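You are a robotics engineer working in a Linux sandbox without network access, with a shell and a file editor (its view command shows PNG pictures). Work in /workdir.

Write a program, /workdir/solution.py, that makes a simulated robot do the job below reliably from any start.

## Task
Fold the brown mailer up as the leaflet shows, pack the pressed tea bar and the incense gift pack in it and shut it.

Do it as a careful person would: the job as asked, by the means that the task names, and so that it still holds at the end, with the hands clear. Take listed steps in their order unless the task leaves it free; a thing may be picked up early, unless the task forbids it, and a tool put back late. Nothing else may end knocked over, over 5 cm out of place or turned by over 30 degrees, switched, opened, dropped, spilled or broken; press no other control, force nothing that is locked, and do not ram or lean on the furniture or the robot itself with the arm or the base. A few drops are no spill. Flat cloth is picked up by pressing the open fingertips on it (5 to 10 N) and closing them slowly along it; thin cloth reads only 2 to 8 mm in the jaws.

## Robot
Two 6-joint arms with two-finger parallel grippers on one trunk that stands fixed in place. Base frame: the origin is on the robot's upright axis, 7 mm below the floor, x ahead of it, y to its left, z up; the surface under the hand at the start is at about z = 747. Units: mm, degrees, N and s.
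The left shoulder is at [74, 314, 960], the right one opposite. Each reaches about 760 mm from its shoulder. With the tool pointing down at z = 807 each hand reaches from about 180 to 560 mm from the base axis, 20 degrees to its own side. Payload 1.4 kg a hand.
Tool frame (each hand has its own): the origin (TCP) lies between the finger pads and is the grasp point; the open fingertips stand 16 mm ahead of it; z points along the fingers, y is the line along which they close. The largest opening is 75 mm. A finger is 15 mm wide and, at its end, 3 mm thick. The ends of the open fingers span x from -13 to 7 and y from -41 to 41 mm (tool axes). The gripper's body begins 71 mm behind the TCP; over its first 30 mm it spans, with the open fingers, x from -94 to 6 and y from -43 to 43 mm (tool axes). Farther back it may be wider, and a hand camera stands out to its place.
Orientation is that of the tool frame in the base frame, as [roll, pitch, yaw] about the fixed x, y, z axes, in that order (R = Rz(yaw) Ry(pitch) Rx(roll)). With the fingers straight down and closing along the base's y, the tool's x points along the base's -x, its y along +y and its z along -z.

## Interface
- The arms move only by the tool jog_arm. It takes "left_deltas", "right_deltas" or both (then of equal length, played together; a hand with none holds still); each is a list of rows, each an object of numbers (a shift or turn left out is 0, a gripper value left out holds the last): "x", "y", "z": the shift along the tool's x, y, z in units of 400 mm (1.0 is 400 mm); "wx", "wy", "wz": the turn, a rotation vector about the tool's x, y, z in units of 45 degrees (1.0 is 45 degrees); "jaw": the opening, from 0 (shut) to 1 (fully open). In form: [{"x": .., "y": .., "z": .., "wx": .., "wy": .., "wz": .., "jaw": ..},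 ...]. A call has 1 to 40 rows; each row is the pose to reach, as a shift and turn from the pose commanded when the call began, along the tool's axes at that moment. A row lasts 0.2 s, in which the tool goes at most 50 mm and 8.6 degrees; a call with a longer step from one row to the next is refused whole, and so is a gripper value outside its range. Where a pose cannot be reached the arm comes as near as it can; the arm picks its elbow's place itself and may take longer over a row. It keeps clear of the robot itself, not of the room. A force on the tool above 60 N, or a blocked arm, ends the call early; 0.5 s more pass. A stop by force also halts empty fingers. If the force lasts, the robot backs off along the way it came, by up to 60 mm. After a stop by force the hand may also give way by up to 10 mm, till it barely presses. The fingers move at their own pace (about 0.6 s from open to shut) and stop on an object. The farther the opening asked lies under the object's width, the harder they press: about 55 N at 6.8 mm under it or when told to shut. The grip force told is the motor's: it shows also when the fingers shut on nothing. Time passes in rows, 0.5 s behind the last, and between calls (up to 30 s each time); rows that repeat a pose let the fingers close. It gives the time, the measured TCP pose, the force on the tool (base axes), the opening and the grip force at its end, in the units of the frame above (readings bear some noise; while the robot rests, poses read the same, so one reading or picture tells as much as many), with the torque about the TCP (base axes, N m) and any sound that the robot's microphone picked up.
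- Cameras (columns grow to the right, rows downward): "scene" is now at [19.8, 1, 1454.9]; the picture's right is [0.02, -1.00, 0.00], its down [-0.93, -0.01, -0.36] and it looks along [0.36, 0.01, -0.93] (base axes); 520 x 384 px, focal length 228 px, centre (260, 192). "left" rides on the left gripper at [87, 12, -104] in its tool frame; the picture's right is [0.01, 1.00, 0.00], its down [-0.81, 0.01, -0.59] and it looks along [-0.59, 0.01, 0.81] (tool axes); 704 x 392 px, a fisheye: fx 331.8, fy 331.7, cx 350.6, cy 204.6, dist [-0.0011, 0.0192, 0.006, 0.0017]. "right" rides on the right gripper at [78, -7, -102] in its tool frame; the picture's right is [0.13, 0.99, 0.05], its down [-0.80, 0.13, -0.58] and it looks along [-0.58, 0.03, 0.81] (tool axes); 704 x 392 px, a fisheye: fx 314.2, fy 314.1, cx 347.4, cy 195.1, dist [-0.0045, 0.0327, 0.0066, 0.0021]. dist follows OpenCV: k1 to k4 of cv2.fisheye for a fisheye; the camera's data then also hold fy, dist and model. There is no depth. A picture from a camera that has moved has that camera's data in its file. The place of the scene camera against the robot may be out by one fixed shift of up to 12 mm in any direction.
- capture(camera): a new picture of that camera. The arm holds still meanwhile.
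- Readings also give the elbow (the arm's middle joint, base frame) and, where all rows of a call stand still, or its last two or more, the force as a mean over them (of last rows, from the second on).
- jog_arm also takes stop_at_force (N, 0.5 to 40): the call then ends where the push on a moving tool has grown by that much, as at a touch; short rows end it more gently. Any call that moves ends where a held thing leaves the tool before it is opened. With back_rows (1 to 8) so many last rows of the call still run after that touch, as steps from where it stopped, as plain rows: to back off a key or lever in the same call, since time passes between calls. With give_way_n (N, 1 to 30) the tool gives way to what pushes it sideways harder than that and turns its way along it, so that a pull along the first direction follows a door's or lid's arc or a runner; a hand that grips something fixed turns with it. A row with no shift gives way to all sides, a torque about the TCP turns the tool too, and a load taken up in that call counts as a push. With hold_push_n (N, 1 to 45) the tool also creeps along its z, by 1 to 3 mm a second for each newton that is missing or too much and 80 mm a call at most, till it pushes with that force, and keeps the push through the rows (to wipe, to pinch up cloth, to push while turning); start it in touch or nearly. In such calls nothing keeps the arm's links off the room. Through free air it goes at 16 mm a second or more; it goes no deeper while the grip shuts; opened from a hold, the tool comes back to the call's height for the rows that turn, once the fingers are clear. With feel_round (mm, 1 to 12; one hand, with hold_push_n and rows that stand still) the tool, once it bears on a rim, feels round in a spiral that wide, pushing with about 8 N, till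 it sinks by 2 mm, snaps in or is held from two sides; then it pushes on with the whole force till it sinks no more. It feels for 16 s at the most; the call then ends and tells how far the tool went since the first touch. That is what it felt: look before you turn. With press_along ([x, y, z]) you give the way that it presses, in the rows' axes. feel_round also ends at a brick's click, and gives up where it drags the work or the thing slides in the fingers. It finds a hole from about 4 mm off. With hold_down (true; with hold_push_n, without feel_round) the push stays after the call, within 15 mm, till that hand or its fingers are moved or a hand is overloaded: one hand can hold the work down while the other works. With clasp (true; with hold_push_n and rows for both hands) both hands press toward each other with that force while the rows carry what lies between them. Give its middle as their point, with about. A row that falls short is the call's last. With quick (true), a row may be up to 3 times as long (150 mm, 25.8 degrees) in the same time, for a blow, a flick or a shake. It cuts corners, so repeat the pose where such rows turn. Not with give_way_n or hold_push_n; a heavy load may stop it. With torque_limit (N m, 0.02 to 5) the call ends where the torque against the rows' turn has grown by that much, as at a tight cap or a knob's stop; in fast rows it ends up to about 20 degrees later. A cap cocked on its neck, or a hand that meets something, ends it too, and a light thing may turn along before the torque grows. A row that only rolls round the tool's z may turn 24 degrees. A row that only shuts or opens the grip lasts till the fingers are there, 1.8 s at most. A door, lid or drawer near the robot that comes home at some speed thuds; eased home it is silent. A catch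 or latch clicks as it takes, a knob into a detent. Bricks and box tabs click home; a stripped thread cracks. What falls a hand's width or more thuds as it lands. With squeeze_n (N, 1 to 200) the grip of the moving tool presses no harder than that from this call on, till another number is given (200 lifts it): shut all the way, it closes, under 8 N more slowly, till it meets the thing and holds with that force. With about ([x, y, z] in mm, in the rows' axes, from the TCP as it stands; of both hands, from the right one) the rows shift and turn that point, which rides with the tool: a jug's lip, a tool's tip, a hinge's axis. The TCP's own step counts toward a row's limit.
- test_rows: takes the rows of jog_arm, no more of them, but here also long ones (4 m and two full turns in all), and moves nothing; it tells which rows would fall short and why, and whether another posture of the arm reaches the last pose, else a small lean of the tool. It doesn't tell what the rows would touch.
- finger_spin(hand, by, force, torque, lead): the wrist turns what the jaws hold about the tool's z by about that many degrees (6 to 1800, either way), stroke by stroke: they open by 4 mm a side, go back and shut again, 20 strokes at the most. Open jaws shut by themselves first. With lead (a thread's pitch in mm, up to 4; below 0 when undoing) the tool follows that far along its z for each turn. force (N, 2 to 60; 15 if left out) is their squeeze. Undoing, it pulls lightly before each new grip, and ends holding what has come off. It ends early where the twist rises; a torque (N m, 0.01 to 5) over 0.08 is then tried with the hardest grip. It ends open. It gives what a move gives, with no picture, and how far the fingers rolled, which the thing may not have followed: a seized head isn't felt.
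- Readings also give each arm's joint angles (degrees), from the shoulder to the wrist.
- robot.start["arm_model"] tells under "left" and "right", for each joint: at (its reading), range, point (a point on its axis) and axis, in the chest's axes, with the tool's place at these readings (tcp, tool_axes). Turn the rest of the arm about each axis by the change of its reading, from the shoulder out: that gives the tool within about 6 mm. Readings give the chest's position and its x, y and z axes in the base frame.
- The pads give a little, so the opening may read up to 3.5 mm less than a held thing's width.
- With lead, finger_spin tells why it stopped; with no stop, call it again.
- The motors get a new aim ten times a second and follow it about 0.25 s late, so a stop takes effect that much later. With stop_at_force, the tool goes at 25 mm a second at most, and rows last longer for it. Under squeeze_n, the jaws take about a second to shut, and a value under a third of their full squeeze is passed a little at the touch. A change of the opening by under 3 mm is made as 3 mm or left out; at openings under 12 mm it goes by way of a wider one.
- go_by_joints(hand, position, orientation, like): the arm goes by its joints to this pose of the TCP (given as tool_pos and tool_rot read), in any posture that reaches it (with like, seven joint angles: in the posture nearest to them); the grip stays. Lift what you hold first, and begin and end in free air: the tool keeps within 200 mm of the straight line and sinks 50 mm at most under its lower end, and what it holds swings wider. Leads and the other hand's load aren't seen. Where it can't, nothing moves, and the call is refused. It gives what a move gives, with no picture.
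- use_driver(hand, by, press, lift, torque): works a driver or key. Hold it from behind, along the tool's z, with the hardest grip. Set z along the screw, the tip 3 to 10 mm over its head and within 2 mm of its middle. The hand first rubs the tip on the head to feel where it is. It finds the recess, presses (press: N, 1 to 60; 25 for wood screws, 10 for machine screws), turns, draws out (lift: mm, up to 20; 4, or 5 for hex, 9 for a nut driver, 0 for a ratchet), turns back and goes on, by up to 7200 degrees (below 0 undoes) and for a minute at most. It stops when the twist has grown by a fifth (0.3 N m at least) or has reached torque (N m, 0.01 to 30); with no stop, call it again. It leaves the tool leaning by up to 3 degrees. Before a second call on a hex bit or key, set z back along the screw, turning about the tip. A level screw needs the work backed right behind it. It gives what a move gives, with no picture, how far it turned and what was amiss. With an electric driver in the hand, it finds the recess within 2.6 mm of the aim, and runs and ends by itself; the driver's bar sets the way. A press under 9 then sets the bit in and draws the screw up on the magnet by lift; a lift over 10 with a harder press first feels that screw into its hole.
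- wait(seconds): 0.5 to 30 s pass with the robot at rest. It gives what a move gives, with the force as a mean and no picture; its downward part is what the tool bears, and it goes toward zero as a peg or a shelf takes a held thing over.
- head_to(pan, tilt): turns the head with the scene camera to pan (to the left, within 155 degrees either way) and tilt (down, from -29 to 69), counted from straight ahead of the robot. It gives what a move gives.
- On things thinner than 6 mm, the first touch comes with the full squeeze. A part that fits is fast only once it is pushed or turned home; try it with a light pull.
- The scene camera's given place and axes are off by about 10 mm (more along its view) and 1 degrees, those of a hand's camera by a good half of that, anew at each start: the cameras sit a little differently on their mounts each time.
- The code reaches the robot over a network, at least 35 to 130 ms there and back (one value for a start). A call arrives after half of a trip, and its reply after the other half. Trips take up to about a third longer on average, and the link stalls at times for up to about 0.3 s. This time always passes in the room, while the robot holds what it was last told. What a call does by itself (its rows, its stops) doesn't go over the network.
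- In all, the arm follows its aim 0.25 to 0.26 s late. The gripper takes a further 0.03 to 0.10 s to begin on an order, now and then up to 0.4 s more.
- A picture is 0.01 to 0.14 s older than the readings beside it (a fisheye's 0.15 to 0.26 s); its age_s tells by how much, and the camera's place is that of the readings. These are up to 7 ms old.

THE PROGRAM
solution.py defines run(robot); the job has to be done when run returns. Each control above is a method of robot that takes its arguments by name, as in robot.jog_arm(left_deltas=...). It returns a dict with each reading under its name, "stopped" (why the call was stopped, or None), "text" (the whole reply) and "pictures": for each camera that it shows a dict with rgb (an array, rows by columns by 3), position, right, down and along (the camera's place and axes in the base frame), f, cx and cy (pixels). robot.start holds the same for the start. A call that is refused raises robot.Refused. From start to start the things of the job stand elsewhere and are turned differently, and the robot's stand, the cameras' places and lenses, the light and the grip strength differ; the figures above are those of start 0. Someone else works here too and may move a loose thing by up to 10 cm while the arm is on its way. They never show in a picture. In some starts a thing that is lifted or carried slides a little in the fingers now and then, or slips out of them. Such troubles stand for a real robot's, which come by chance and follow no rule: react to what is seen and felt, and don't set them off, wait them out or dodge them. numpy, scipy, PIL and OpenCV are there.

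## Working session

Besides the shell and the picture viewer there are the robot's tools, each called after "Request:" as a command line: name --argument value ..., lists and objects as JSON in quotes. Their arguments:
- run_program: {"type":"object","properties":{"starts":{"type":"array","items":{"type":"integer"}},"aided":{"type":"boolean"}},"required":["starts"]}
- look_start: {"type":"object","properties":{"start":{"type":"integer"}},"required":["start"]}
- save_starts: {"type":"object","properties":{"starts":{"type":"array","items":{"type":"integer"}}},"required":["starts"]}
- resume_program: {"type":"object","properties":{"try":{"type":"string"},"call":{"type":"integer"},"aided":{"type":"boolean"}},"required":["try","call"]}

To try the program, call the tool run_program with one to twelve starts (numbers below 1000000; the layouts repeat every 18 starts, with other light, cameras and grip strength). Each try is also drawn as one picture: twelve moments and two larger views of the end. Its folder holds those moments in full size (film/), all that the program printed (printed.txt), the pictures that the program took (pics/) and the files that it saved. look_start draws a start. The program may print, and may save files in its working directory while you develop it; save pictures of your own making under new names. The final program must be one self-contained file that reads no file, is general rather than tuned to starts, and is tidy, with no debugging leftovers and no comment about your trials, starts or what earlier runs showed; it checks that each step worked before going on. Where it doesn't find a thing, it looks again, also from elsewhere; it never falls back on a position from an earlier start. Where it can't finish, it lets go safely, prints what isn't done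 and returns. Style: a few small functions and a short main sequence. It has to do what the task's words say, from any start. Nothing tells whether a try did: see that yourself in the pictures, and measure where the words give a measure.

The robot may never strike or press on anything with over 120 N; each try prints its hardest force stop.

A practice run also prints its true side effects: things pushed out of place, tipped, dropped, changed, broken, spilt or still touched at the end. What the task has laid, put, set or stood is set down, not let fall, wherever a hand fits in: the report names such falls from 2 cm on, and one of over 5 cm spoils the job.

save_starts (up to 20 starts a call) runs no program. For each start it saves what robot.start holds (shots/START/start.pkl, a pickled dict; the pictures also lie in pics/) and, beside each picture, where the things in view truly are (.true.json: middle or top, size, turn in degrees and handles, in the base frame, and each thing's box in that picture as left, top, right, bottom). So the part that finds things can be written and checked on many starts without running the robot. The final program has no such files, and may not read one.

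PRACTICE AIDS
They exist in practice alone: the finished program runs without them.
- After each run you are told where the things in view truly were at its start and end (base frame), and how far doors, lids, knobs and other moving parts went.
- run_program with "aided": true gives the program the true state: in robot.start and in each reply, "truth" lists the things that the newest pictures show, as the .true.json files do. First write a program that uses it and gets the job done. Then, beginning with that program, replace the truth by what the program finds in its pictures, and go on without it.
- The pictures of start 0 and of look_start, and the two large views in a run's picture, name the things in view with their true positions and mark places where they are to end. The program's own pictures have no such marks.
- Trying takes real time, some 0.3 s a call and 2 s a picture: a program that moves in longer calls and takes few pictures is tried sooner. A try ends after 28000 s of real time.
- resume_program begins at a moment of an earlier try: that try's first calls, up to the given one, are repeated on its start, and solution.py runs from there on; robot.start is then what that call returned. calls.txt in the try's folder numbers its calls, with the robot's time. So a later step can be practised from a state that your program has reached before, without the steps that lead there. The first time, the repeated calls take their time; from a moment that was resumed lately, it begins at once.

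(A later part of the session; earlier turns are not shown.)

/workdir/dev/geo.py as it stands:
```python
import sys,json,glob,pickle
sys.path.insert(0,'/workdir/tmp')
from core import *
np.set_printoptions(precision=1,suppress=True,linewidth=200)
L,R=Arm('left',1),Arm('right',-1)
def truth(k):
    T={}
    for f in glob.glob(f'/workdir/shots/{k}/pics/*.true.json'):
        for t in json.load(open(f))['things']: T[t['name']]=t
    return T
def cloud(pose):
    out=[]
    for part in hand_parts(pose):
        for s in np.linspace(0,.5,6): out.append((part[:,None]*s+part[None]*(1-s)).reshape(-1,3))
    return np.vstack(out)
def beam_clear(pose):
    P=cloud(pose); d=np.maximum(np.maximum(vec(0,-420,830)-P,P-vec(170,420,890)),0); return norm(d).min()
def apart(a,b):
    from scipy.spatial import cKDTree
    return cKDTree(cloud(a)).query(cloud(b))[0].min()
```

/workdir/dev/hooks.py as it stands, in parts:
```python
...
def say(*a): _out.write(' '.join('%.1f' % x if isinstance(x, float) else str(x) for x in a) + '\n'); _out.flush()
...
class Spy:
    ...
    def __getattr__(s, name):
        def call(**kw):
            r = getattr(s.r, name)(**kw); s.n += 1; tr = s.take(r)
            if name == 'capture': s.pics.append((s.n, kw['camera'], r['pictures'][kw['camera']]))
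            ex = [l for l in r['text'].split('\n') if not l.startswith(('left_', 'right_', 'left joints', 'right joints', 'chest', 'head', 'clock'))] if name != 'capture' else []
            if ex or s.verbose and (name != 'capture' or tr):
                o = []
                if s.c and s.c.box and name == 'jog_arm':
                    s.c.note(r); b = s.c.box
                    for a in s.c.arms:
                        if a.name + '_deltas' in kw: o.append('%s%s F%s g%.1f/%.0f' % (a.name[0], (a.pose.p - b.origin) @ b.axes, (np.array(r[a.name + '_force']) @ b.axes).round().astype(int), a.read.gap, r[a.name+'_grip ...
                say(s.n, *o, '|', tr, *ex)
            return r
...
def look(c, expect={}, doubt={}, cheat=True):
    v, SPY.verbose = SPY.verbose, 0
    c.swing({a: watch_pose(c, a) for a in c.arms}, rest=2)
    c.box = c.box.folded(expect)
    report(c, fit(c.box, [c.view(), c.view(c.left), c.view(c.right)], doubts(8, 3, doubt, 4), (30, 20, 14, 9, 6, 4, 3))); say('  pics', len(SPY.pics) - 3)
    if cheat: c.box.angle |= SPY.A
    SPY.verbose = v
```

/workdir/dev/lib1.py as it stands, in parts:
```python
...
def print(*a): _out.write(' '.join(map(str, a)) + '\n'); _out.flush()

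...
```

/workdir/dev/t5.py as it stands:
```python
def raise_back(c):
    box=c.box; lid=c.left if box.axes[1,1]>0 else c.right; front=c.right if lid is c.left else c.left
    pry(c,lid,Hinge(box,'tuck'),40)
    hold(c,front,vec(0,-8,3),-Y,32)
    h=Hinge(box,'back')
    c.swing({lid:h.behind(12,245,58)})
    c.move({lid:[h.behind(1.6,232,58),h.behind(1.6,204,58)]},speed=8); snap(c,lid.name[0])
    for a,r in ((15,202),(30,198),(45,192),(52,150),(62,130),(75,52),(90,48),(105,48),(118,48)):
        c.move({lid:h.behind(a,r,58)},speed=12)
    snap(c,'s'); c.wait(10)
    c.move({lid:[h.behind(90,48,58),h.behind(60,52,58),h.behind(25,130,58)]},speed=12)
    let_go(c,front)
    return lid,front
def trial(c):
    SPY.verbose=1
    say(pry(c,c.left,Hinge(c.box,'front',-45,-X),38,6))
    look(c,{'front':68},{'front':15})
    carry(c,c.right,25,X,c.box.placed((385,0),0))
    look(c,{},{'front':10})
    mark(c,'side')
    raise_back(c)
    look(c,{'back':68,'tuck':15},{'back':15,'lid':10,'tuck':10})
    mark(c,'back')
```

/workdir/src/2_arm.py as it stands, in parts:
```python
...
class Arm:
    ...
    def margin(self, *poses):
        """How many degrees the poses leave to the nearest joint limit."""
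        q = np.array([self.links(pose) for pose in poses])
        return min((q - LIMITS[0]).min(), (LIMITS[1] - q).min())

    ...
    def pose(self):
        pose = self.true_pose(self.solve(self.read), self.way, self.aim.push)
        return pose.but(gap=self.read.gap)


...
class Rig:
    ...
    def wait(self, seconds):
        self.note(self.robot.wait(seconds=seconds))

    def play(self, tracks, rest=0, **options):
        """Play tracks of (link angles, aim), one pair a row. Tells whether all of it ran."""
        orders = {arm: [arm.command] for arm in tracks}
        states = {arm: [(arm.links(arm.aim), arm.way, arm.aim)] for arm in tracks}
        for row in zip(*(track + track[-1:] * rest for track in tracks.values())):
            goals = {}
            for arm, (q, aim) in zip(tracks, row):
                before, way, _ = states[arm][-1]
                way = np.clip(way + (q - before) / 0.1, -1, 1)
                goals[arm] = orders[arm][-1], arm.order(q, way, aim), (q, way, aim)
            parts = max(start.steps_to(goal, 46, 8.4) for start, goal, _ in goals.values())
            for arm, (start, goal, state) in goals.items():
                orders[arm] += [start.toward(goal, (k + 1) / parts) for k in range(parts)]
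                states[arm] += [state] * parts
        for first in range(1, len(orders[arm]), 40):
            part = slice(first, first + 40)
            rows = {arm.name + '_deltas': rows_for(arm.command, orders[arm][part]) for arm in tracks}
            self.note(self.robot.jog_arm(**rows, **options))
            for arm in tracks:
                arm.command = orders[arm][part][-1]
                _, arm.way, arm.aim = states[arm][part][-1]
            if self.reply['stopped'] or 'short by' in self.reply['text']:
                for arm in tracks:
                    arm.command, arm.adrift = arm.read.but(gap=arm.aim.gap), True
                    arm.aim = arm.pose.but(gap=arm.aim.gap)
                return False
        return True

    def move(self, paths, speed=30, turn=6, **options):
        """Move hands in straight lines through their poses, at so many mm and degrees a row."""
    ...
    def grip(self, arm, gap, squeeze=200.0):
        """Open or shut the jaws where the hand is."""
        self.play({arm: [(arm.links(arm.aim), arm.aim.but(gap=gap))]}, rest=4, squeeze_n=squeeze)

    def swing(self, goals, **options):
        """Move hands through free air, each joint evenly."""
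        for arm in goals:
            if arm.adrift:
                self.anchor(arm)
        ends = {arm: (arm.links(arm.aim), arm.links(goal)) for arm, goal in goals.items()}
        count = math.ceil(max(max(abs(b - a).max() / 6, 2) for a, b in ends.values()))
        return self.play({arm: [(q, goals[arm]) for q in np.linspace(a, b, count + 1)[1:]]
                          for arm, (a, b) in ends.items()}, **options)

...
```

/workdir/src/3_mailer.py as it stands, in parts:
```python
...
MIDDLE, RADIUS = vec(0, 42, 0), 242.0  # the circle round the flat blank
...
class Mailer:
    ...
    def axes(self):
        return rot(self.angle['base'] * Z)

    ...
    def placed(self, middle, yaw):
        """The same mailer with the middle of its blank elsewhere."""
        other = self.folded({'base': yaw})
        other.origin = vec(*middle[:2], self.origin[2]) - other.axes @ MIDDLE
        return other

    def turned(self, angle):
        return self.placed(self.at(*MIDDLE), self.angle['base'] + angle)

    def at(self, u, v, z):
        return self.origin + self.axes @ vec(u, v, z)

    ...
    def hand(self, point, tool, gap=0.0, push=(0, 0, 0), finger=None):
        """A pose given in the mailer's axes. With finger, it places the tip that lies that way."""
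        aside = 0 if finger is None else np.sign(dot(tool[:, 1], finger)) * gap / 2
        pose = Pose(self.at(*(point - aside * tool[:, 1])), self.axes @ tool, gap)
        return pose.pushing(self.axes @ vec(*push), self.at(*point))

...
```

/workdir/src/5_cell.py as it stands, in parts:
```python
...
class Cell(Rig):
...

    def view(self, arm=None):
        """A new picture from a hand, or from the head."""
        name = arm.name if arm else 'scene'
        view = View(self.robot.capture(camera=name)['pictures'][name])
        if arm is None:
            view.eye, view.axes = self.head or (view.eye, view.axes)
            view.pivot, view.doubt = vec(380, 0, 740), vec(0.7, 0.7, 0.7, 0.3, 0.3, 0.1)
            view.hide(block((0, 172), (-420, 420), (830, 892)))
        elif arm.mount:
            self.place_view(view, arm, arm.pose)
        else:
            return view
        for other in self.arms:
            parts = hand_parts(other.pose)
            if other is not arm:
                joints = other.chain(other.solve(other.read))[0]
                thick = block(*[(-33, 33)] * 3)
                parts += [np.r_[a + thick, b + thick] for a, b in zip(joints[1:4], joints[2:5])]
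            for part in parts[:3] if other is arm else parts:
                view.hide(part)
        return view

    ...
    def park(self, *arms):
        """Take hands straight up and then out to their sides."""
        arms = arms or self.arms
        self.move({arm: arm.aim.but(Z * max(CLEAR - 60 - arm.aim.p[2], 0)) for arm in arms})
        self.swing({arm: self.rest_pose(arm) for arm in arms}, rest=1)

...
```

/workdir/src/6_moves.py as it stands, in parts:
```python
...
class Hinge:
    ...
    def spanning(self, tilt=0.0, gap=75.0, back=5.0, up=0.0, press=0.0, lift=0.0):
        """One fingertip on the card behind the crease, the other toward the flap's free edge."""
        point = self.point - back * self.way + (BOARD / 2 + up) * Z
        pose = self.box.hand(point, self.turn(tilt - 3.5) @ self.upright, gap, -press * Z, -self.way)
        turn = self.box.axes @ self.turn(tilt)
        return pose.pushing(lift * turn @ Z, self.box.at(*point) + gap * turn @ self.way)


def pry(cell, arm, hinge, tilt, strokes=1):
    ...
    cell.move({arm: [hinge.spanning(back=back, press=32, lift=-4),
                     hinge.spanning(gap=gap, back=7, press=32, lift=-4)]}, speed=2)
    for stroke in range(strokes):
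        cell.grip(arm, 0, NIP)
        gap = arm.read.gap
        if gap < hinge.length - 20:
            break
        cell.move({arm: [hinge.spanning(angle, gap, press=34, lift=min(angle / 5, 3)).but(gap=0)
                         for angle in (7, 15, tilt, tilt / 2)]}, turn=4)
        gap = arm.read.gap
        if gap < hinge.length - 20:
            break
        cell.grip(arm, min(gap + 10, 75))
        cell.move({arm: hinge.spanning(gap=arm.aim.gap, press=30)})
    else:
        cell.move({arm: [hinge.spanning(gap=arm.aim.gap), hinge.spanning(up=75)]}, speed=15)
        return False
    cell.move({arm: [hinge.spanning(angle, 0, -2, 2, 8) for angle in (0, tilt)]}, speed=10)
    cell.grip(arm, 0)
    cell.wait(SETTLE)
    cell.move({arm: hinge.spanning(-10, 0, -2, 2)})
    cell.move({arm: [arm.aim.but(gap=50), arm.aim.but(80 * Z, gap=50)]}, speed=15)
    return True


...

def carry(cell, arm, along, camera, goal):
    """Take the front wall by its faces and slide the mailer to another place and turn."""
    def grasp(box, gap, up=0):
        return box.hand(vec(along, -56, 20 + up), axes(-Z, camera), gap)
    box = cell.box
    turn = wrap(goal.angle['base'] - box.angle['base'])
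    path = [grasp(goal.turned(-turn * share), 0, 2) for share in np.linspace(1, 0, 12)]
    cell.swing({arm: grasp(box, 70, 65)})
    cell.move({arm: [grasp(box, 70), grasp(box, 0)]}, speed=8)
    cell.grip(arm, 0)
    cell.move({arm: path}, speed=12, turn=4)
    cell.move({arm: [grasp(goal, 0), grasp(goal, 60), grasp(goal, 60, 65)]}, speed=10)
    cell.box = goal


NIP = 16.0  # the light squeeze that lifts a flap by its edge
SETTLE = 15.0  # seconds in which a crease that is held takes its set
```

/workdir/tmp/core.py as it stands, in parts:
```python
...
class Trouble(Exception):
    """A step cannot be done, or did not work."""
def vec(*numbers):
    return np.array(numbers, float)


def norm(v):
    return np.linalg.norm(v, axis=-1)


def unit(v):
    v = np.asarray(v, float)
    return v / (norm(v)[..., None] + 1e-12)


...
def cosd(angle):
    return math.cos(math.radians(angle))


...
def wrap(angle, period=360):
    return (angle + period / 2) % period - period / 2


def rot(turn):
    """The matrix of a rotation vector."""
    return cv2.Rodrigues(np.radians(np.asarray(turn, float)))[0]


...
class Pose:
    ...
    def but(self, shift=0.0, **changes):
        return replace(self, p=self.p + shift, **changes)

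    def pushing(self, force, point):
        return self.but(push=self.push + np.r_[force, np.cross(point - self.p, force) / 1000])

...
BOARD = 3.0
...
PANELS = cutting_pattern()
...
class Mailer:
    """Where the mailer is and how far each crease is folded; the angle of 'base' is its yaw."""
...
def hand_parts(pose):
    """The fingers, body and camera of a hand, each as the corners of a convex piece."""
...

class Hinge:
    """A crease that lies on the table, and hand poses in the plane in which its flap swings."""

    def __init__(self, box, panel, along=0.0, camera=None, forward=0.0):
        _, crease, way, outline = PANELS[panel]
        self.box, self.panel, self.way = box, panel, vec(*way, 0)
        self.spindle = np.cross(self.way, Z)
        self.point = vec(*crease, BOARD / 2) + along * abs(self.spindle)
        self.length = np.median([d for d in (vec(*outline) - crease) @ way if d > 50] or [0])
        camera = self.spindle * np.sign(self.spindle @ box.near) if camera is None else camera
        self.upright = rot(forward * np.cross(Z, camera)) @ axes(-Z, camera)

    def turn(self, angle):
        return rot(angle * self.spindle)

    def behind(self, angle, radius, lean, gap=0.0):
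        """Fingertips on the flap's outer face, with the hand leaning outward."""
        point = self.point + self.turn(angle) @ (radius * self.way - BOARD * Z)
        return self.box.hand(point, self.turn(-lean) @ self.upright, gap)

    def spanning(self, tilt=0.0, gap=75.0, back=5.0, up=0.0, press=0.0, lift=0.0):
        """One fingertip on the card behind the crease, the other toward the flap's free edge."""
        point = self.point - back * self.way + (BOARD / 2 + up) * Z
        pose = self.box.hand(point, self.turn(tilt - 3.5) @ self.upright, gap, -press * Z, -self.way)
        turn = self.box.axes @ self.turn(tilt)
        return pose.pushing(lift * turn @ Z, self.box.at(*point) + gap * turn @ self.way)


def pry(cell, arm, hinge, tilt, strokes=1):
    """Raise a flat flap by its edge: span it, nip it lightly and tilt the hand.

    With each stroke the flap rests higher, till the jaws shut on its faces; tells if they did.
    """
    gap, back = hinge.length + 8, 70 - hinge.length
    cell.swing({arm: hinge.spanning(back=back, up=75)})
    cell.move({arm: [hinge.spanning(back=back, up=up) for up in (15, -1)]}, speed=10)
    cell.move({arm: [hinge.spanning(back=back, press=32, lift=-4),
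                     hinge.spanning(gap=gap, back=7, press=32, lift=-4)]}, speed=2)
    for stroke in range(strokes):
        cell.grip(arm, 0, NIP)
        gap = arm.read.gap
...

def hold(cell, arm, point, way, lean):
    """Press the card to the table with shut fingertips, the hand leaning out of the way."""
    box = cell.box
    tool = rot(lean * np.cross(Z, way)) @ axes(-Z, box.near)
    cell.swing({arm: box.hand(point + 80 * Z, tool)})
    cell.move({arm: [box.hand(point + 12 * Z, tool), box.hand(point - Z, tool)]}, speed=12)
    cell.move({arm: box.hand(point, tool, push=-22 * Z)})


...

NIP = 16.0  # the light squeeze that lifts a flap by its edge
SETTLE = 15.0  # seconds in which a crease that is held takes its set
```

Request:
resume_program --try "016_start17" --call 39 --aided true

```text
start 17: the program ran to its end; ended at 168 s after 36 calls; force stops 0; side effects: none; picture: runs/023_start17/film.png
truly, at the start (base frame, mm): brown mailer middle [395.0, 37.0, 735.0], turned -88.0 degrees; pressed tea bar middle [402.0, 321.0, 743.0], turned -76.0 degrees; brown mailer inside top [399.0, 37.0, 736.0], turned -88.0 degrees; incense gift pack middle [464.0, -356.0, 742.0], turned -45.0 degrees; brown mailer right inner wall middle [402.0, -156.0, 735.0], turned to 0.0 degrees (shut 90.0, open 0.0); brown mailer left outer wall middle [391.0, 165.0, 735.0], turned to -0.0 degrees (shut 90.0, open 0.0); brown mailer right wall top middle [401.0, -124.0, 735.0], turned to 0.0 degrees (shut 90.0, open 0.0); brown mailer left wall top middle [390.0, 198.0, 735.0], turned to 0.0 degrees (shut 90.0, open 0.0); brown mailer left front ear middle [309.0, 153.0, 735.0], turned to -0.0 degrees (shut 90.0, open 0.0); brown mailer right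 outer wall middle [400.0, -91.0, 735.0], turned to -0.0 degrees (shut 90.0, open 0.0); brown mailer left inner wall middle [388.0, 230.0, 735.0], turned to 0.0 degrees (shut 90.0, open 0.0); brown mailer right front ear middle [317.0, -84.0, 735.0], turned to -0.0 degrees (shut 90.0, open 0.0); brown mailer left back ear middle [473.0, 158.0, 735.0], turned to 0.0 degrees (shut 90.0, open 0.0); brown mailer right back ear middle [482.0, -79.0, 735.0], turned to 0.0 degrees (shut 90.0, open 0.0); brown mailer front wall middle [312.0, 34.0, 735.0], turned to 0.0 degrees (shut 90.0, open 0.0); brown mailer back wall middle [479.0, 40.0, 735.0], turned to -0.0 degrees (shut 90.0, open 0.0)
truly, at the end (base frame, mm): brown mailer middle [390.0, 36.0, 735.0], turned -88.0 degrees; pressed tea bar middle [402.0, 321.0, 743.0], turned -76.0 degrees; brown mailer inside top [394.0, 37.0, 736.0], turned -88.0 degrees; incense gift pack middle [464.0, -356.0, 742.0], turned -45.0 degrees; brown mailer front wall middle [309.0, 34.0, 744.0], turned to 19.0 degrees (shut 90.0, open 0.0); brown mailer right front ear middle [314.0, -85.0, 744.0], turned to 0.0 degrees (shut 90.0, open 0.0); brown mailer right outer wall middle [395.0, -91.0, 735.0], turned to 0.4 degrees (shut 90.0, open 0.0); brown mailer right wall top middle [396.0, -124.0, 735.0], turned to -0.0 degrees (shut 90.0, open 0.0); brown mailer back wall middle [474.0, 39.0, 735.0], turned to -0.0 degrees (shut 90.0, open 0.0); brown mailer left front ear middle [305.0, 152.0, 744.0], turned to 0.0 degrees (shut 90.0, open 0.0); brown mailer right back ear middle [476.0, -79.0, 735.0], turned to 0.0 degrees (shut 90.0, open 0.0); brown mailer left outer wall middle [386.0, 164.0, 735.0], turned to 0.1 degrees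 (shut 90.0, open 0.0); brown mailer left inner wall middle [383.0, 229.0, 735.0], turned to -0.0 degrees (shut 90.0, open 0.0); brown mailer right inner wall middle [397.0, -157.0, 735.0], turned to -0.0 degrees (shut 90.0, open 0.0); brown mailer left wall top middle [385.0, 197.0, 735.0], turned to -0.0 degrees (shut 90.0, open 0.0); brown mailer left back ear middle [468.0, 158.0, 735.0], turned to 0.0 degrees (shut 90.0, open 0.0)
truly, parts that move: brown mailer right inner wall turns from 90 (shut) to 0 (open) degrees: 0 at the start, 0 to 0 on the way, -0 at the end; brown mailer left outer wall turns from 90 (shut) to 0 (open) degrees: -0 at the start, -0 to 0.2 on the way, 0.1 at the end; brown mailer right wall top turns from 90 (shut) to 0 (open) degrees: 0 at the start, 0 to 0 on the way, -0 at the end; brown mailer left wall top turns from 90 (shut) to 0 (open) degrees: 0 at the start, 0 to 0 on the way, -0 at the end; brown mailer left front ear turns from 90 (shut) to 0 (open) degrees: -0 at the start, -0 to -0 on the way, 0 at the end; brown mailer right outer wall turns from 90 (shut) to 0 (open) degrees: -0 at the start, -0 to 0.5 on the way, 0.4 at the end; brown mailer left inner wall turns from 90 (shut) to 0 (open) degrees: 0 at the start, 0 to 0 on the way, -0 at the end; brown mailer right front ear turns from 90 (shut) to 0 (open) degrees: -0 at the start, -0 to -0 on the way, 0 at the end
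```

```bash
cd /workdir && ./o 90
```

```text
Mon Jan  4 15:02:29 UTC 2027
/workdir/runs/023_start17
41 l[-40.1 -77.7  76.6] F[-1  0  1] g74.9/0 | M(395, 37, 735, -88, 0)
42 l[-46.9 -82.    3.4] F[-1 -1 10] g74.9/0 | 
43 l[-48.6 -91.2  -5.3] F[ 1  3 30] g67.2/5 | M(394, 37, 735, -88, 0)
44 l[-51.3 -87.4  -4.4] F[ 2  3 30] g66.5/12 | M(393, 37, 735, -88, 0)
45 l[-51.8 -90.9  10.3] F[ 1  2 27] g55.7/12 | F=19 M(394, 37, 735, -88, 0)
46 l[-51.2 -93.9  10.8] F[ 1  0 27] g64.8/0 | F=12
47 l[-48.7 -93.8  -0.1] F[ 1  2 28] g65.8/1 | F=10
48 l[-48.9 -89.7  -0.9] F[ 1  1 26] g55.4/16 | M(393, 37, 735, -88, 0)
49 l[-51.4 -88.9   9.8] F[ 1  2 29] g55.2/13 | F=29
50 l[-52.3 -93.2  11.3] F[ 1  0 28] g64.3/0 | F=17
51 l[-48.7 -95.1  -1. ] F[ 1  3 28] g65.3/1 | F=13
52 l[-49.2 -90.6  -1.7] F[ 0  1 26] g55.2/16 | M(392, 37, 735, -88, 0)
53 l[-51.3 -88.7  10. ] F[ 2  0 27] g54.7/12 | F=32
54 l[-50.9 -92.2  12.2] F[ 0  0 28] g63.8/0 | F=18
55 l[-48.2 -95.5   0.4] F[ 1  2 28] g64.8/1 | F=14
56 l[-48.3 -91.1  -0.3] F[-1  1 26] g55.2/16 | M(391, 37, 735, -88, 0)
57 l[-50.5 -89.9  10.3] F[ 0  0 29] g54.5/13 | F=33
58 l[-50.8 -94.6  11.8] F[ 1  0 29] g63.6/0 | F=20
59 l[-47.3 -95.8   0.3] F[ 2  2 29] g64.6/0 | F=15
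60 l[-47.4 -91.4  -0.8] F[ 2  2 27] g55.2/10 | M(391, 36, 735, -88, 0)
61 l[-50.  -90.5  10. ] F[ 2  1 28] g54.2/14 | F=34
62 l[-51.  -94.9  11.7] F[ 2  0 29] g63.4/0 | F=20
63 l[-47.2 -96.3   0.6] F[ 2  2 28] g64.3/0 | F=16
64 l[-46.8 -91.9  -0.5] F[ 1  2 27] g55.0/12 | M(390, 36, 735, -88, 0)
65 l[-49.3 -90.8  10.2] F[ 2 -1 29] g53.8/13 | F=35
66 l[-49.9 -94.5  11.6] F[ 1 -1 29] g62.9/0 | F=22
67 l[-46.3 -96.3   0.4] F[ 3  2 28] g63.8/0 | F=19
68 l[-48.1 -82.1  76.7] F[-1  0  0] g73.2/0 | 
False
  fit 842 origin [382.4  35.3 730.7] err [-7.6 -0.7] 0.2 | yaw=-88 F=21 | true F=19
  pics 0
73 r[ 25.8 -54.6  85.4] F[ 1 -1  0] g70.1/0 | 
74 r[ 26.8 -58.   17.9] F[0 1 0] g0.0/44 | 
75 r[ 26.8 -58.   17.9] F[ 0 -1  0] g0.0/44 | 
Traceback (most recent call last):
  File "solution.py", line 965, in run
    trial(c)
    ~~~~~^^^
  File "solution.py", line 999, in trial
    carry(c,c.right,25,X,c.box.placed((385,0),0))
    ~~~~~^^^^^^^^^^^^^^^^^^^^^^^^^^^^^^^^^^^^^^^^
  File "solution.py", line 891, in carry
    cell.move({arm: path}, speed=12, turn=4)
    ~~~~~~~~~^^^^^^^^^^^^^^^^^^^^^^^^^^^^^^^
  File "solution.py", line 271, in move
    return self.play(tracks, **options)
           ~~~~~~~~~^^^^^^^^^^^^^^^^^^^
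  File "solution.py", line 238, in play
    goals[arm] = orders[arm][-1], arm.order(q, way, aim), (q, way, aim)
                                  ~~~~~~~~~^^^^^^^^^^^^^
  File "solution.py", line 190, in order
    raise Trouble(f'the {self.name} hand cannot reach {aim.p.round()}')
<run_path>.Trouble: the right hand cannot reach [ 375. -100.  753.]

END 75 | true F=19
```

```bash
cd /workdir && python3 - <<'EOF'
p='/workdir/src/6_moves.py'; s=open(p).read()
s=s.replace('''                         for angle in (7, 15, tilt, tilt / 2)]}, turn=4)
        gap = arm.read.gap
        if gap < hinge.length - 20:
            break
        cell.grip(arm, min(gap + 10, 75))
        cell.move({arm: hinge.spanning(gap=arm.aim.gap, press=30)})
    else:
        cell.move({arm: [hinge.spanning(gap=arm.aim.gap), hinge.spanning(up=75)]}, speed=15)
''','''                         for angle in (7, 15, tilt)]}, turn=4, rest=25)
        if arm.read.gap < hinge.length - 20:
            break
        cell.grip(arm, gap + 8)
        cell.move({arm: [hinge.spanning(tilt, press=30), hinge.spanning(press=30),
                         hinge.spanning(gap=hinge.length + 4, press=30)]})
    else:
        cell.move({arm: [hinge.spanning(press=30), hinge.spanning(), hinge.spanning(up=75)]}, speed=15)
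''')
a=s.index('def carry'); b=s.index('NIP = 16')
s=s[:a]+'''def carry(cell, middle, yaw):
    """Slide the mailer by its front wall to another place and turn, with new grasps as needed."""
    def grasp(box, along, side, gap=0, up=2):
        return box.hand(vec(along, -56, 20 + up), axes(-Z, side * X), gap)

    def reach(arm, along, side):
        for count, box in enumerate(stages):
            over_lid = box.angle['back'] > 20 and unit(arm.shoulder - box.origin) @ box.axes[:, 1] > -0.2
            if over_lid or arm.margin(grasp(box, along, side)) < 4 or near_beam(grasp(box, along, side)):
                return count - abs(along) / 100
        return len(stages) - abs(along) / 100

    for _ in range(6):
        box = cell.box
        start, turn = box.at(*MIDDLE)[:2], wrap(yaw - box.angle['base'])
        if abs(turn) < 4 and norm(start - middle) < 12:
            return
        stages = [box.placed(place, yaw - turn) for place in np.linspace(start, middle, 4)]
        stages += [box.placed(middle, angle) for angle in np.linspace(yaw - turn, yaw, 2 + int(abs(turn) / 8))]
        arm, *where = max(itertools.product(cell.arms, (-70, -25, 25, 70), (1, -1)), key=lambda o: reach(*o))
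        stages = stages[:math.ceil(reach(arm, *where))]
        if len(stages) < 2:
            break
        cell.park(cell.other(arm))
        cell.swing({arm: grasp(box, *where, 70, 65)})
        cell.move({arm: [grasp(box, *where, 70, 0), grasp(box, *where, 0, 0)]}, speed=8, rest=3)
        if arm.read.gap > 1:
            cell.move({arm: [grasp(stage, *where) for stage in stages]}, speed=12, turn=4)
            box = cell.box = stages[-1]
        cell.move({arm: [grasp(box, *where, *end) for end in ((0, 0), (60, 0), (60, 65))]}, speed=10)
        look(cell)
    raise Trouble('the mailer cannot be brought to the work place')


def near_beam(pose):
    """Whether a hand would touch the robot's own cross beam."""
    corners = np.vstack(hand_parts(pose.but(gap=30)))
    return corners[corners[:, 2] > 825, 0].min() < 175


'''+s[b:]
open(p,'w').write(s)
p='/workdir/src/5_cell.py'; s=open(p).read()
s=s.replace('''    def view(self''','''    def other(self, arm):
        return self.left if arm is self.right else self.right

    def view(self''')
open(p,'w').write(s)
p='/workdir/src/3_mailer.py'; s=open(p).read()
s=s.replace('''    def turned(self, angle):
        return self.placed(self.at(*MIDDLE), self.angle['base'] + angle)

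''','')
open(p,'w').write(s)
p='/workdir/dev/t5.py'; s=open(p).read()
s=s.replace('''    carry(c,c.right,25,X,c.box.placed((385,0),0))
    look(c,{},{'front':10})
''','''    carry(c,vec(385,0),0)
''')
open(p,'w').write(s)
EOF
./mk t5 016 cal
```

```text
resume 016_start17 39
```

Request:
resume_program --try "016_start17" --call 39 --aided true

```text
start 17: the program ran to its end; ended at 272 s after 77 calls; force stops 1, the hardest at 60 N; side effects: none; picture: runs/024_start17/film.png
truly, at the start (base frame, mm): brown mailer middle [395.0, 37.0, 735.0], turned -88.0 degrees; pressed tea bar middle [402.0, 321.0, 743.0], turned -76.0 degrees; brown mailer inside top [399.0, 37.0, 736.0], turned -88.0 degrees; incense gift pack middle [464.0, -356.0, 742.0], turned -45.0 degrees; brown mailer right inner wall middle [402.0, -156.0, 735.0], turned to 0.0 degrees (shut 90.0, open 0.0); brown mailer left outer wall middle [391.0, 165.0, 735.0], turned to -0.0 degrees (shut 90.0, open 0.0); brown mailer right wall top middle [401.0, -124.0, 735.0], turned to 0.0 degrees (shut 90.0, open 0.0); brown mailer left wall top middle [390.0, 198.0, 735.0], turned to 0.0 degrees (shut 90.0, open 0.0); brown mailer left front ear middle [309.0, 153.0, 735.0], turned to -0.0 degrees (shut 90.0, open 0.0); brown mailer right outer wall middle [400.0, -91.0, 735.0], turned to -0.0 degrees (shut 90.0, open 0.0); brown mailer left inner wall middle [388.0, 230.0, 735.0], turned to 0.0 degrees (shut 90.0, open 0.0); brown mailer right front ear middle [317.0, -84.0, 735.0], turned to -0.0 degrees (shut 90.0, open 0.0); brown mailer left back ear middle [473.0, 158.0, 735.0], turned to 0.0 degrees (shut 90.0, open 0.0); brown mailer right back ear middle [482.0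, -79.0, 735.0], turned to 0.0 degrees (shut 90.0, open 0.0); brown mailer front wall middle [312.0, 34.0, 735.0], turned to 0.0 degrees (shut 90.0, open 0.0); brown mailer back wall middle [479.0, 40.0, 735.0], turned to -0.0 degrees (shut 90.0, open 0.0)
truly, at the end (base frame, mm): brown mailer middle [391.0, 33.0, 735.0], turned -87.0 degrees; pressed tea bar middle [402.0, 321.0, 743.0], turned -76.0 degrees; brown mailer inside top [395.0, 33.0, 736.0], turned -87.0 degrees; incense gift pack middle [464.0, -356.0, 742.0], turned -45.0 degrees; brown mailer left inner wall middle [383.0, 226.0, 736.0], turned to -0.0 degrees (shut 90.0, open 0.0); brown mailer left wall top middle [384.0, 193.0, 735.0], turned to -0.0 degrees (shut 90.0, open 0.0); brown mailer right inner wall middle [400.0, -160.0, 736.0], turned to 0.0 degrees (shut 90.0, open 0.0); brown mailer left outer wall middle [386.0, 161.0, 735.0], turned to 0.4 degrees (shut 90.0, open 0.0); brown mailer left front ear middle [305.0, 148.0, 743.0], turned to 0.1 degrees (shut 90.0, open 0.0); brown mailer right wall top middle [399.0, -128.0, 735.0], turned to 0.0 degrees (shut 90.0, open 0.0); brown mailer left back ear middle [468.0, 155.0, 735.0], turned to 0.0 degrees (shut 90.0, open 0.0); brown mailer right front ear middle [316.0, -89.0, 743.0], turned to 0.0 degrees (shut 90.0, open 0.0); brown mailer right outer wall middle [397.0, -95.0, 735.0], turned to 0.4 degrees (shut 90.0, open 0.0); brown mailer right back ear middle [479.0, -82.0, 735.0], turned to 0.0 degrees (shut 90.0, open 0.0); brown mailer left lid wing middle [552.0, 149.0, 735.0], turned to -0.0 degrees (shut 90.0, open 0.0); brown mailer front wall middle [310.0, 29.0, 744.0], turned to 17.6 degrees (shut 90.0, open 0.0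)
truly, parts that move: brown mailer right inner wall turns from 90 (shut) to 0 (open) degrees: 0 at the start, 0 to 0 on the way, 0 at the end; brown mailer left outer wall turns from 90 (shut) to 0 (open) degrees: -0 at the start, -0 to 2.9 on the way, 0.4 at the end; brown mailer right wall top turns from 90 (shut) to 0 (open) degrees: 0 at the start, 0 to 0 on the way, 0 at the end; brown mailer left wall top turns from 90 (shut) to 0 (open) degrees: 0 at the start, 0 to 0 on the way, -0 at the end; brown mailer left front ear turns from 90 (shut) to 0 (open) degrees: -0 at the start, -0 to 0.1 on the way, 0.1 at the end; brown mailer right outer wall turns from 90 (shut) to 0 (open) degrees: -0 at the start, -0 to 1.1 on the way, 0.4 at the end; brown mailer left inner wall turns from 90 (shut) to 0 (open) degrees: 0 at the start, 0 to 0 on the way, -0 at the end; brown mailer right front ear turns from 90 (shut) to 0 (open) degrees: -0 at the start, -0 to -0 on the way, 0 at the end
```

```bash
cd /workdir && ./o 90
```

```text
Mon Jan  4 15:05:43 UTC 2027
/workdir/runs/024_start17
41 l[-40.1 -77.7  76.6] F[-1  0  1] g74.9/0 | M(395, 37, 735, -88, 0)
42 l[-46.9 -82.    3.4] F[-1 -1 10] g74.9/0 | 
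43 l[-48.6 -91.2  -5.3] F[ 1  3 30] g67.2/5 | M(394, 37, 735, -88, 0)
44 l[-51.3 -87.4  -4.4] F[ 2  3 30] g66.5/12 | M(393, 37, 735, -88, 0)
45 l[-54.2 -85.1  22.9] F[-1 -2 31] g55.2/16 | F=38 M(394, 37, 735, -88, 0)
46 l[-51.5 -92.7  27.4] F[ 0 -2 30] g72.5/0 | F=11
47 l[-59.6 -97.5  -2.5] F[ 0  1 28] g63.1/0 | M(393, 37, 735, -88, 0)
48 l[-58.2 -93.3  -2.2] F[ 2  1 27] g55.7/16 | Lo=1 M(392, 37, 737, -88, 3)
49 l[-60.6 -85.8  21.3] F[-1 -3 31] g55.2/13 | F=45 M(393, 37, 735, -88, 0)
50 l[-60.7 -88.9  25.1] F[-1 -3 32] g61.4/0 | F=22
51 l[-62.4 -97.   38.6] F[1 0 2] g74.4/0 | M(394, 37, 735, -88, 0) stops so far: 1, the hardest at 60 N stopped in row 1 (left hand): the force on the tool passed its limit at 60 N (the readings are from after the stop); the commanded pose is now the measured one
52 l[-60.9 -85.5  24.3] F[1 1 0] g35.0/0 | M(393, 37, 735, -88, 0) stops so far: 1, the hardest at 60 N
53 l[-55.7 -66.    0.9] F[-4 -5  9] g0.0/37 | F=14 Lo=3 Ro=1 M(391, 36, 747, -88, 13) stops so far: 1, the hardest at 60 N
54 l[-57.5 -68.7   3.8] F[-3 -5  9] g0.0/37 | M(391, 36, 746, -88, 12) stops so far: 1, the hardest at 60 N
55 |  stops so far: 1, the hardest at 60 N
56 l[-57.6 -66.2   5. ] F[ 0 -6 12] g0.0/37 | M(391, 36, 748, -88, 14) stops so far: 1, the hardest at 60 N
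57 l[-46.1 -48.8  74.4] F[-1  0 -1] g50.2/0 | F=18 Lo=0 M(392, 33, 735, -87, 0) stops so far: 1, the hardest at 60 N
True
58 |  stops so far: 1, the hardest at 60 N
59 l[-237.   -37.8  150.4] F[ 0  0 -1] g74.9/0 r[302.9 -57.5 146.3] F[0 0 1] g74.9/0 |  stops so far: 1, the hardest at 60 N
  fit 844 origin [383.8  31.7 730.7] err [-8.2 -1.3] -0.3 | yaw=-87 F=20 | true F=18
  pics 0
63 r[300.2 -54.6 167.4] F[ 1  0 -1] g74.9/0 |  stops so far: 1, the hardest at 60 N
64 r[ 427.6 -151.   230.1] F[0 0 0] g74.9/0 |  stops so far: 1, the hardest at 60 N
65 l[-23.5 -59.   86.6] F[-1 -1  1] g70.1/0 |  stops so far: 1, the hardest at 60 N
66 l[-25.9 -58.2  17. ] F[0 0 0] g0.0/45 |  stops so far: 1, the hardest at 60 N
67 l[-24.6 -56.1  84.4] F[ 0  1 -2] g60.0/0 |  stops so far: 1, the hardest at 60 N
68 l[-241.1  -32.8  149.6] F[1 2 0] g74.9/0 r[298.  -57.5 146.3] F[ 1 -2  1] g74.9/0 |  stops so far: 1, the hardest at 60 N
  fit 845 origin [383.8  31.7 730.7] err [-8.2 -1.3] -0.3 | yaw=-87 F=19 | true F=18
  pics 3
72 r[299.7 -54.9 166.4] F[ 1  0 -1] g74.9/0 |  stops so far: 1, the hardest at 60 N
73 r[ 425.6 -150.8  229.9] F[-1  1  0] g74.9/0 |  stops so far: 1, the hardest at 60 N
74 l[-23.  -59.8  85.1] F[0 0 0] g69.8/0 |  stops so far: 1, the hardest at 60 N
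75 l[-26.4 -58.9  16.8] F[1 0 1] g0.0/44 |  stops so far: 1, the hardest at 60 N
76 l[-24.3 -56.   83.8] F[ 0  0 -2] g59.5/0 |  stops so far: 1, the hardest at 60 N
77 l[-241.7  -32.2  150.9] F[1 2 0] g74.6/0 r[297.1 -55.9 144.9] F[0 0 0] g74.9/0 |  stops so far: 1, the hardest at 60 N
  fit 833 origin [383.8  31.6 730.7] err [-8.2 -1.4] -0.3 | yaw=-87 F=19 | true F=18
  pics 6
81 r[299.2 -55.4 168.5] F[ 0  0 -2] g74.9/0 |  stops so far: 1, the hardest at 60 N
82 r[ 426.6 -151.3  229.5] F[-1 -1 -2] g74.9/0 |  stops so far: 1, the hardest at 60 N
83 l[-22.2 -56.2  85.5] F[-2 -2  0] g69.6/0 |  stops so far: 1, the hardest at 60 N
84 l[-26.6 -57.5  17.5] F[1 0 0] g0.0/45 |  stops so far: 1, the hardest at 60 N
85 l[-25.6 -55.5  84.7] F[ 0  0 -1] g59.5/0 |  stops so far: 1, the hardest at 60 N
86 l[-241.9  -32.8  150.2] F[1 1 0] g74.9/0 r[297.5 -57.9 145.6] F[ 0 -1  0] g74.9/0 |  stops so far: 1, the hardest at 60 N
  fit 844 origin [383.8  31.6 730.7] err [-8.2 -1.4] -0.3 | yaw=-87 F=19 | true F=18
  pics 9
90 r[300.  -55.  167.3] F[ 0  0 -1] g74.9/0 |  stops so far: 1, the hardest at 60 N
91 r[ 426.6 -151.8  229.6] F[0 0 0] g74.9/0 |  stops so far: 1, the hardest at 60 N
92 l[-22.7 -59.7  83.5] F[-2 -1  0] g70.1/0 |  stops so far: 1, the hardest at 60 N
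93 l[-26.2 -58.3  17.6] F[0 0 1] g0.0/44 |  stops so far: 1, the hardest at 60 N
94 l[-26.2 -57.4  85.1] F[ 0  0 -1] g60.0/0 |  stops so far: 1, the hardest at 60 N
95 l[-242.2  -34.2  150.1] F[1 2 0] g74.9/0 r[298.  -56.3 146.9] F[0 0 1] g74.9/0 |  stops so far: 1, the hardest at 60 N
  fit 836 origin [383.8  31.6 730.7] err [-8.2 -1.4] -0.3 | yaw=-87 F=19 | true F=18
  pics 12
99 r[299.9 -55.  167. ] F[ 0  0 -2] g74.9/0 |  stops so far: 1, the hardest at 60 N
100 r[ 426.4 -151.3  229.1] F[ 0  0 -1] g74.9/0 |  stops so far: 1, the hardest at 60 N
101 l[-25.1 -58.2  86.5] F[-2 -2  0] g70.1/0 |  stops so far: 1, the hardest at 60 N
102 l[-28.9 -59.6  16. ] F[-1 -1  0] g0.0/44 |  stops so far: 1, the hardest at 60 N
103 l[-27.3 -56.6  83.8] F[ 0  0 -1] g60.0/0 | M(391, 33, 735, -87, 0) stops so far: 1, the hardest at 60 N
104 l[-241.3  -32.3  149.5] F[0 2 1] g74.9/0 r[297.7 -58.4 146.7] F[0 0 2] g74.9/0 |  stops so far: 1, the hardest at 60 N
  fit 842 origin [383.5  31.6 730.7] err [-7.5 -1.4] -0.3 | yaw=-87 F=19 | true F=18
  pics 15
108 r[299.2 -57.6 167.6] F[ 0  0 -1] g74.9/0 |  stops so far: 1, the hardest at 60 N
109 r[ 427.1 -150.2  228.7] F[ 0  1 -2] g74.9/0 |  stops so far: 1, the hardest at 60 N
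110 l[-23.  -57.   85.5] F[-2 -2  0] g70.1/0 |  stops so far: 1, the hardest at 60 N
111 l[-27.9 -57.   17.6] F[-1 -1  1] g0.0/42 |  stops so far: 1, the hardest at 60 N
112 l[-26.6 -55.8  84.2] F[-1  0 -1] g59.5/0 |  stops so far: 1, the hardest at 60 N
113 l[-242.   -33.7  151. ] F[ 1  3 -1] g74.4/0 r[298.5 -56.2 145.2] F[-1  0  2] g74.9/0 |  stops so far: 1, the hardest at 60 N
  fit 843 origin [383.6  31.6 730.7] err [-7.4 -1.4] -0.3 | yaw=-87 F=18 | true F=18
  pics 18
Traceback (most recent call last):
  File "solution.py", line 990, in run
    trial(c)
    ~~~~~^^^
  File "solution.py", line 1024, in trial
    carry(c,vec(385,0),0)
    ~~~~~^^^^^^^^^^^^^^^^
  File "solution.py", line 912, in carry
    raise Trouble('the mailer cannot be brought to the work place')
<run_path>.Trouble: the mailer cannot be brought to the work place

END 116 | true F=18
```

```bash
cd /workdir && python3 - <<'EOF'
p='/workdir/src/6_moves.py'; s=open(p).read()
a=s.index('class Hinge'); b=s.index('def hold')
s=s[:a]+'''class Hinge:
    """A crease that lies on the table, and hand poses in the plane in which its flap swings.

    The hand leans toward its camera by forward, and by sway more once it is tilted far.
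    """

    def __init__(self, box, panel, along=0.0, camera=None, forward=0.0, sway=0.0):
        _, crease, way, outline = PANELS[panel]
        self.box, self.way, self.forward, self.sway = box, vec(*way, 0), forward, sway
        self.spindle = np.cross(self.way, Z)
        self.point = vec(*crease, BOARD / 2) + along * abs(self.spindle)
        self.length = np.median([d for d in (vec(*outline) - crease) @ way if d > 52])
        self.camera = self.spindle * np.sign(self.spindle @ box.near) if camera is None else camera

    def turn(self, angle):
        return rot(angle * self.spindle)

    def tool(self, tilt):
        lean = self.forward + self.sway * max(tilt - 12, 0) / 42
        return self.turn(tilt) @ rot(lean * np.cross(Z, self.camera)) @ axes(-Z, self.camera)

    def behind(self, angle, radius, lean, gap=0.0):
        """Fingertips on the flap's outer face, with the hand leaning outward."""
        point = self.point + self.turn(angle) @ (radius * self.way - BOARD * Z)
        return self.box.hand(point, self.tool(-lean), gap)

    def spanning(self, tilt=0.0, gap=75.0, back=5.0, up=0.0, press=0.0, edge=(0, 0)):
        """One fingertip pressing behind the crease, the other pushing the edge in and up."""
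        point = self.point - back * self.way + (BOARD / 2 + up) * Z
        pose = self.box.hand(point, self.tool(tilt - 3.5), gap, -press * Z, -self.way)
        turn = self.box.axes @ self.turn(tilt)
        return pose.pushing(turn @ (edge[1] * Z - edge[0] * self.way), self.box.at(*point) + gap * turn @ self.way)


def pry(cell, arm, hinge, tilt, strokes=1):
    """Raise a flat flap by its edge: span it, nip it lightly and tilt the hand.

    With each stroke the flap rests higher, till the jaws shut on its faces; tells if they did.
    """
    span, wide = hinge.spanning, hinge.length
    cell.swing({arm: span(back=70 - wide, up=75)})
    cell.move({arm: [span(back=70 - wide, up=up) for up in (15, -1)]}, speed=10)
    cell.move({arm: [span(back=70 - wide, press=26, edge=(0, -4)),
                     span(gap=wide + 8, back=7, press=26, edge=(5, -4))]}, speed=2)
    for _ in range(strokes):
        cell.grip(arm, 0, NIP)
        if arm.read.gap > wide - 20:
            cell.move({arm: [span(angle, arm.read.gap, press=press, edge=edge).but(gap=0) for angle, press, edge in
                             ((7, 32, (7, 1)), (15, 32, (7, 2)), (30, 28, (3, 3)), (tilt, 22, (0, 3)))]},
                      turn=4, rest=25)
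            cell.move({arm: span(tilt / 2, arm.read.gap, press=20).but(gap=0)})
        if arm.read.gap < wide - 20:
            break
        cell.grip(arm, arm.read.gap + 5)
        cell.move({arm: [span(angle, wide + 9, press=20) for angle in (tilt / 2, 0)]}, speed=4)
        cell.move({arm: span(gap=wide + 5, press=28)}, speed=3)
    else:
        cell.move({arm: [span(gap=wide + 5), span(up=5), span(up=75)]}, speed=15)
        return False
    cell.move({arm: span(0, 0, -2, 3)}, speed=6)
    cell.grip(arm, 0)
    cell.move({arm: span(28, 0, -2, 3, 3)})
    cell.wait(SETTLE)
    cell.move({arm: span(-10, 0, -2, 3)})
    cell.move({arm: [arm.aim.but(gap=50), arm.aim.but(80 * Z, gap=50)]}, speed=15)
    return True


'''+s[b:]
s=s.replace("NIP = 16.0","NIP = 14.0")
s=s.replace('''        return box.hand(vec(along, -56, 20 + up), axes(-Z, side * X), gap)
''','''        slant = 0.42 * gap * cosd(box.angle['front'])
        return box.hand(vec(along, -55 - slant, 18 + up), axes(-Z, side * X), gap)
''')
a=s.index('def near_beam'); b=s.index('NIP = ')
s=s[:a]+'''def room(cell, arm, *poses):
    """How much the poses leave to the joints' limits, the table and the robot's cross beam."""
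    corners = np.vstack([part for pose in poses for part in hand_parts(pose)[2:]])
    return min(arm.margin(*poses), corners[:, 2].min() - cell.box.origin[2] - 8, corners[:, 0].min() - 168)


def raise_front(cell):
    def worth(arm, hinge):
        poses = [hinge.spanning(tilt, 65) for tilt in range(0, 60, 4)]
        rooms = np.minimum.accumulate([room(cell, arm, pose) for pose in poses])
        return 4 * (rooms > 3).sum() - 4, min(rooms[-1], 15) - abs(hinge.sway) / 3
    arm, hinge = max(((arm, Hinge(cell.box, 'front', along, side * X, sway=sway))
                      for arm, along, side, sway in
                      itertools.product(cell.arms, (-70, -30, 30, 70), (1, -1), range(-30, 31, 10))),
                     key=lambda option: worth(*option))
    say(arm.name, hinge.point, hinge.camera, hinge.sway, worth(arm, hinge))  #DEV
    return pry(cell, arm, hinge, worth(arm, hinge)[0], 4)


'''+s[b:]
s=s.replace("over_lid or arm.margin(grasp(box, along, side)) < 4 or near_beam(grasp(box, along, side))","over_lid or room(cell, arm, grasp(box, along, side)) < 4")
open(p,'w').write(s)
p='/workdir/src/2_arm.py'; s=open(p).read()
s=s.replace('''                return False
        return True
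''','''                raise Trouble(self.reply['stopped'] or 'a hand fell short')
''').replace(" Tells whether all of it ran.","").replace("return self.play(tracks, **options)","self.play(tracks, **options)")
s=s.replace('''        return self.play({arm: [(q, goals[arm]) for q in np.linspace(a, b, count + 1)[1:]]
                          for''','''        self.play({arm: [(q, goals[arm]) for q in np.linspace(a, b, count + 1)[1:]]
                   for''')
open(p,'w').write(s)
p='/workdir/dev/t5.py'; s=open(p).read()
s=s.replace("say(pry(c,c.left,Hinge(c.box,'front',-45,-X),38,6))","assert raise_front(c)")
open(p,'w').write(s)
p='/workdir/dev/hooks.py'; s=open(p).read()
s=s.replace("'chest', 'head', 'clock'","'chest', 'head', 'clock', 'stops so'")
open(p,'w').write(s)
EOF
./mk t5 016 cal
cat > tmp/r1.py <<'EOF'
import sys; sys.path.insert(0,'dev')
from geo import *
import core,types
core.say=print; core.pry=lambda *a:0
for k in range(18):
    m=truth(k).get('brown mailer')
    c=types.SimpleNamespace(arms=(L,R),box=Mailer(vec(*m['centre'])-1.5*Z,m['yaw'])); print(k,end=' '); raise_front(c)
EOF
time python3 tmp/r1.py
```

```text
resume 016_start17 39
0 left [-30.  -54.    1.5] [-1. -0. -0.] 30 (np.int64(56), 5.0)
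1 right [-70.  -54.    1.5] [-1. -0. -0.] 10 (np.int64(56), 11.666666666666666)
2 right [ 30.  -54.    1.5] [1. 0. 0.] 0 (np.int64(56), 15.0)
3 right [-70.  -54.    1.5] [1. 0. 0.] 10 (np.int64(56), 11.666666666666666)
4 left [-70.  -54.    1.5] [-1. -0. -0.] 0 (np.int64(56), 15.0)
5 left [ 70.  -54.    1.5] [1. 0. 0.] 0 (np.int64(56), 15.0)
6 left [ 70.  -54.    1.5] [1. 0. 0.] 0 (np.int64(56), 15.0)
7 left [-70.  -54.    1.5] [-1. -0. -0.] 20 (np.int64(56), 8.333333333333332)
8 right [-70.  -54.    1.5] [1. 0. 0.] 0 (np.int64(56), 15.0)
9 right [ 30.  -54.    1.5] [1. 0. 0.] 0 (np.int64(56), 15.0)
10 right [ 30.  -54.    1.5] [1. 0. 0.] 0 (np.int64(56), 15.0)
11 left [-70.  -54.    1.5] [-1. -0. -0.] 20 (np.int64(56), np.float64(7.206207809394248))
12 right [-70.  -54.    1.5] [-1. -0. -0.] 0 (np.int64(56), 15.0)
13 right [ 70.  -54.    1.5] [1. 0. 0.] 30 (np.int64(52), np.float64(-9.68416195653657))
14 right [-70.  -54.    1.5] [1. 0. 0.] 0 (np.int64(56), 15.0)
15 left [ 30.  -54.    1.5] [-1. -0. -0.] 20 (np.int64(56), np.float64(1.9034292936246588))
16 right [-30.  -54.    1.5] [-1. -0. -0.] -30 (np.int64(36), np.float64(-32.72880713961577))
17 left [-30.  -54.    1.5] [-1. -0. -0.] 30 (np.int64(52), np.float64(-7.811248958001784))
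real	0m10.378s
user	0m10.438s
sys	0m0.072s
```

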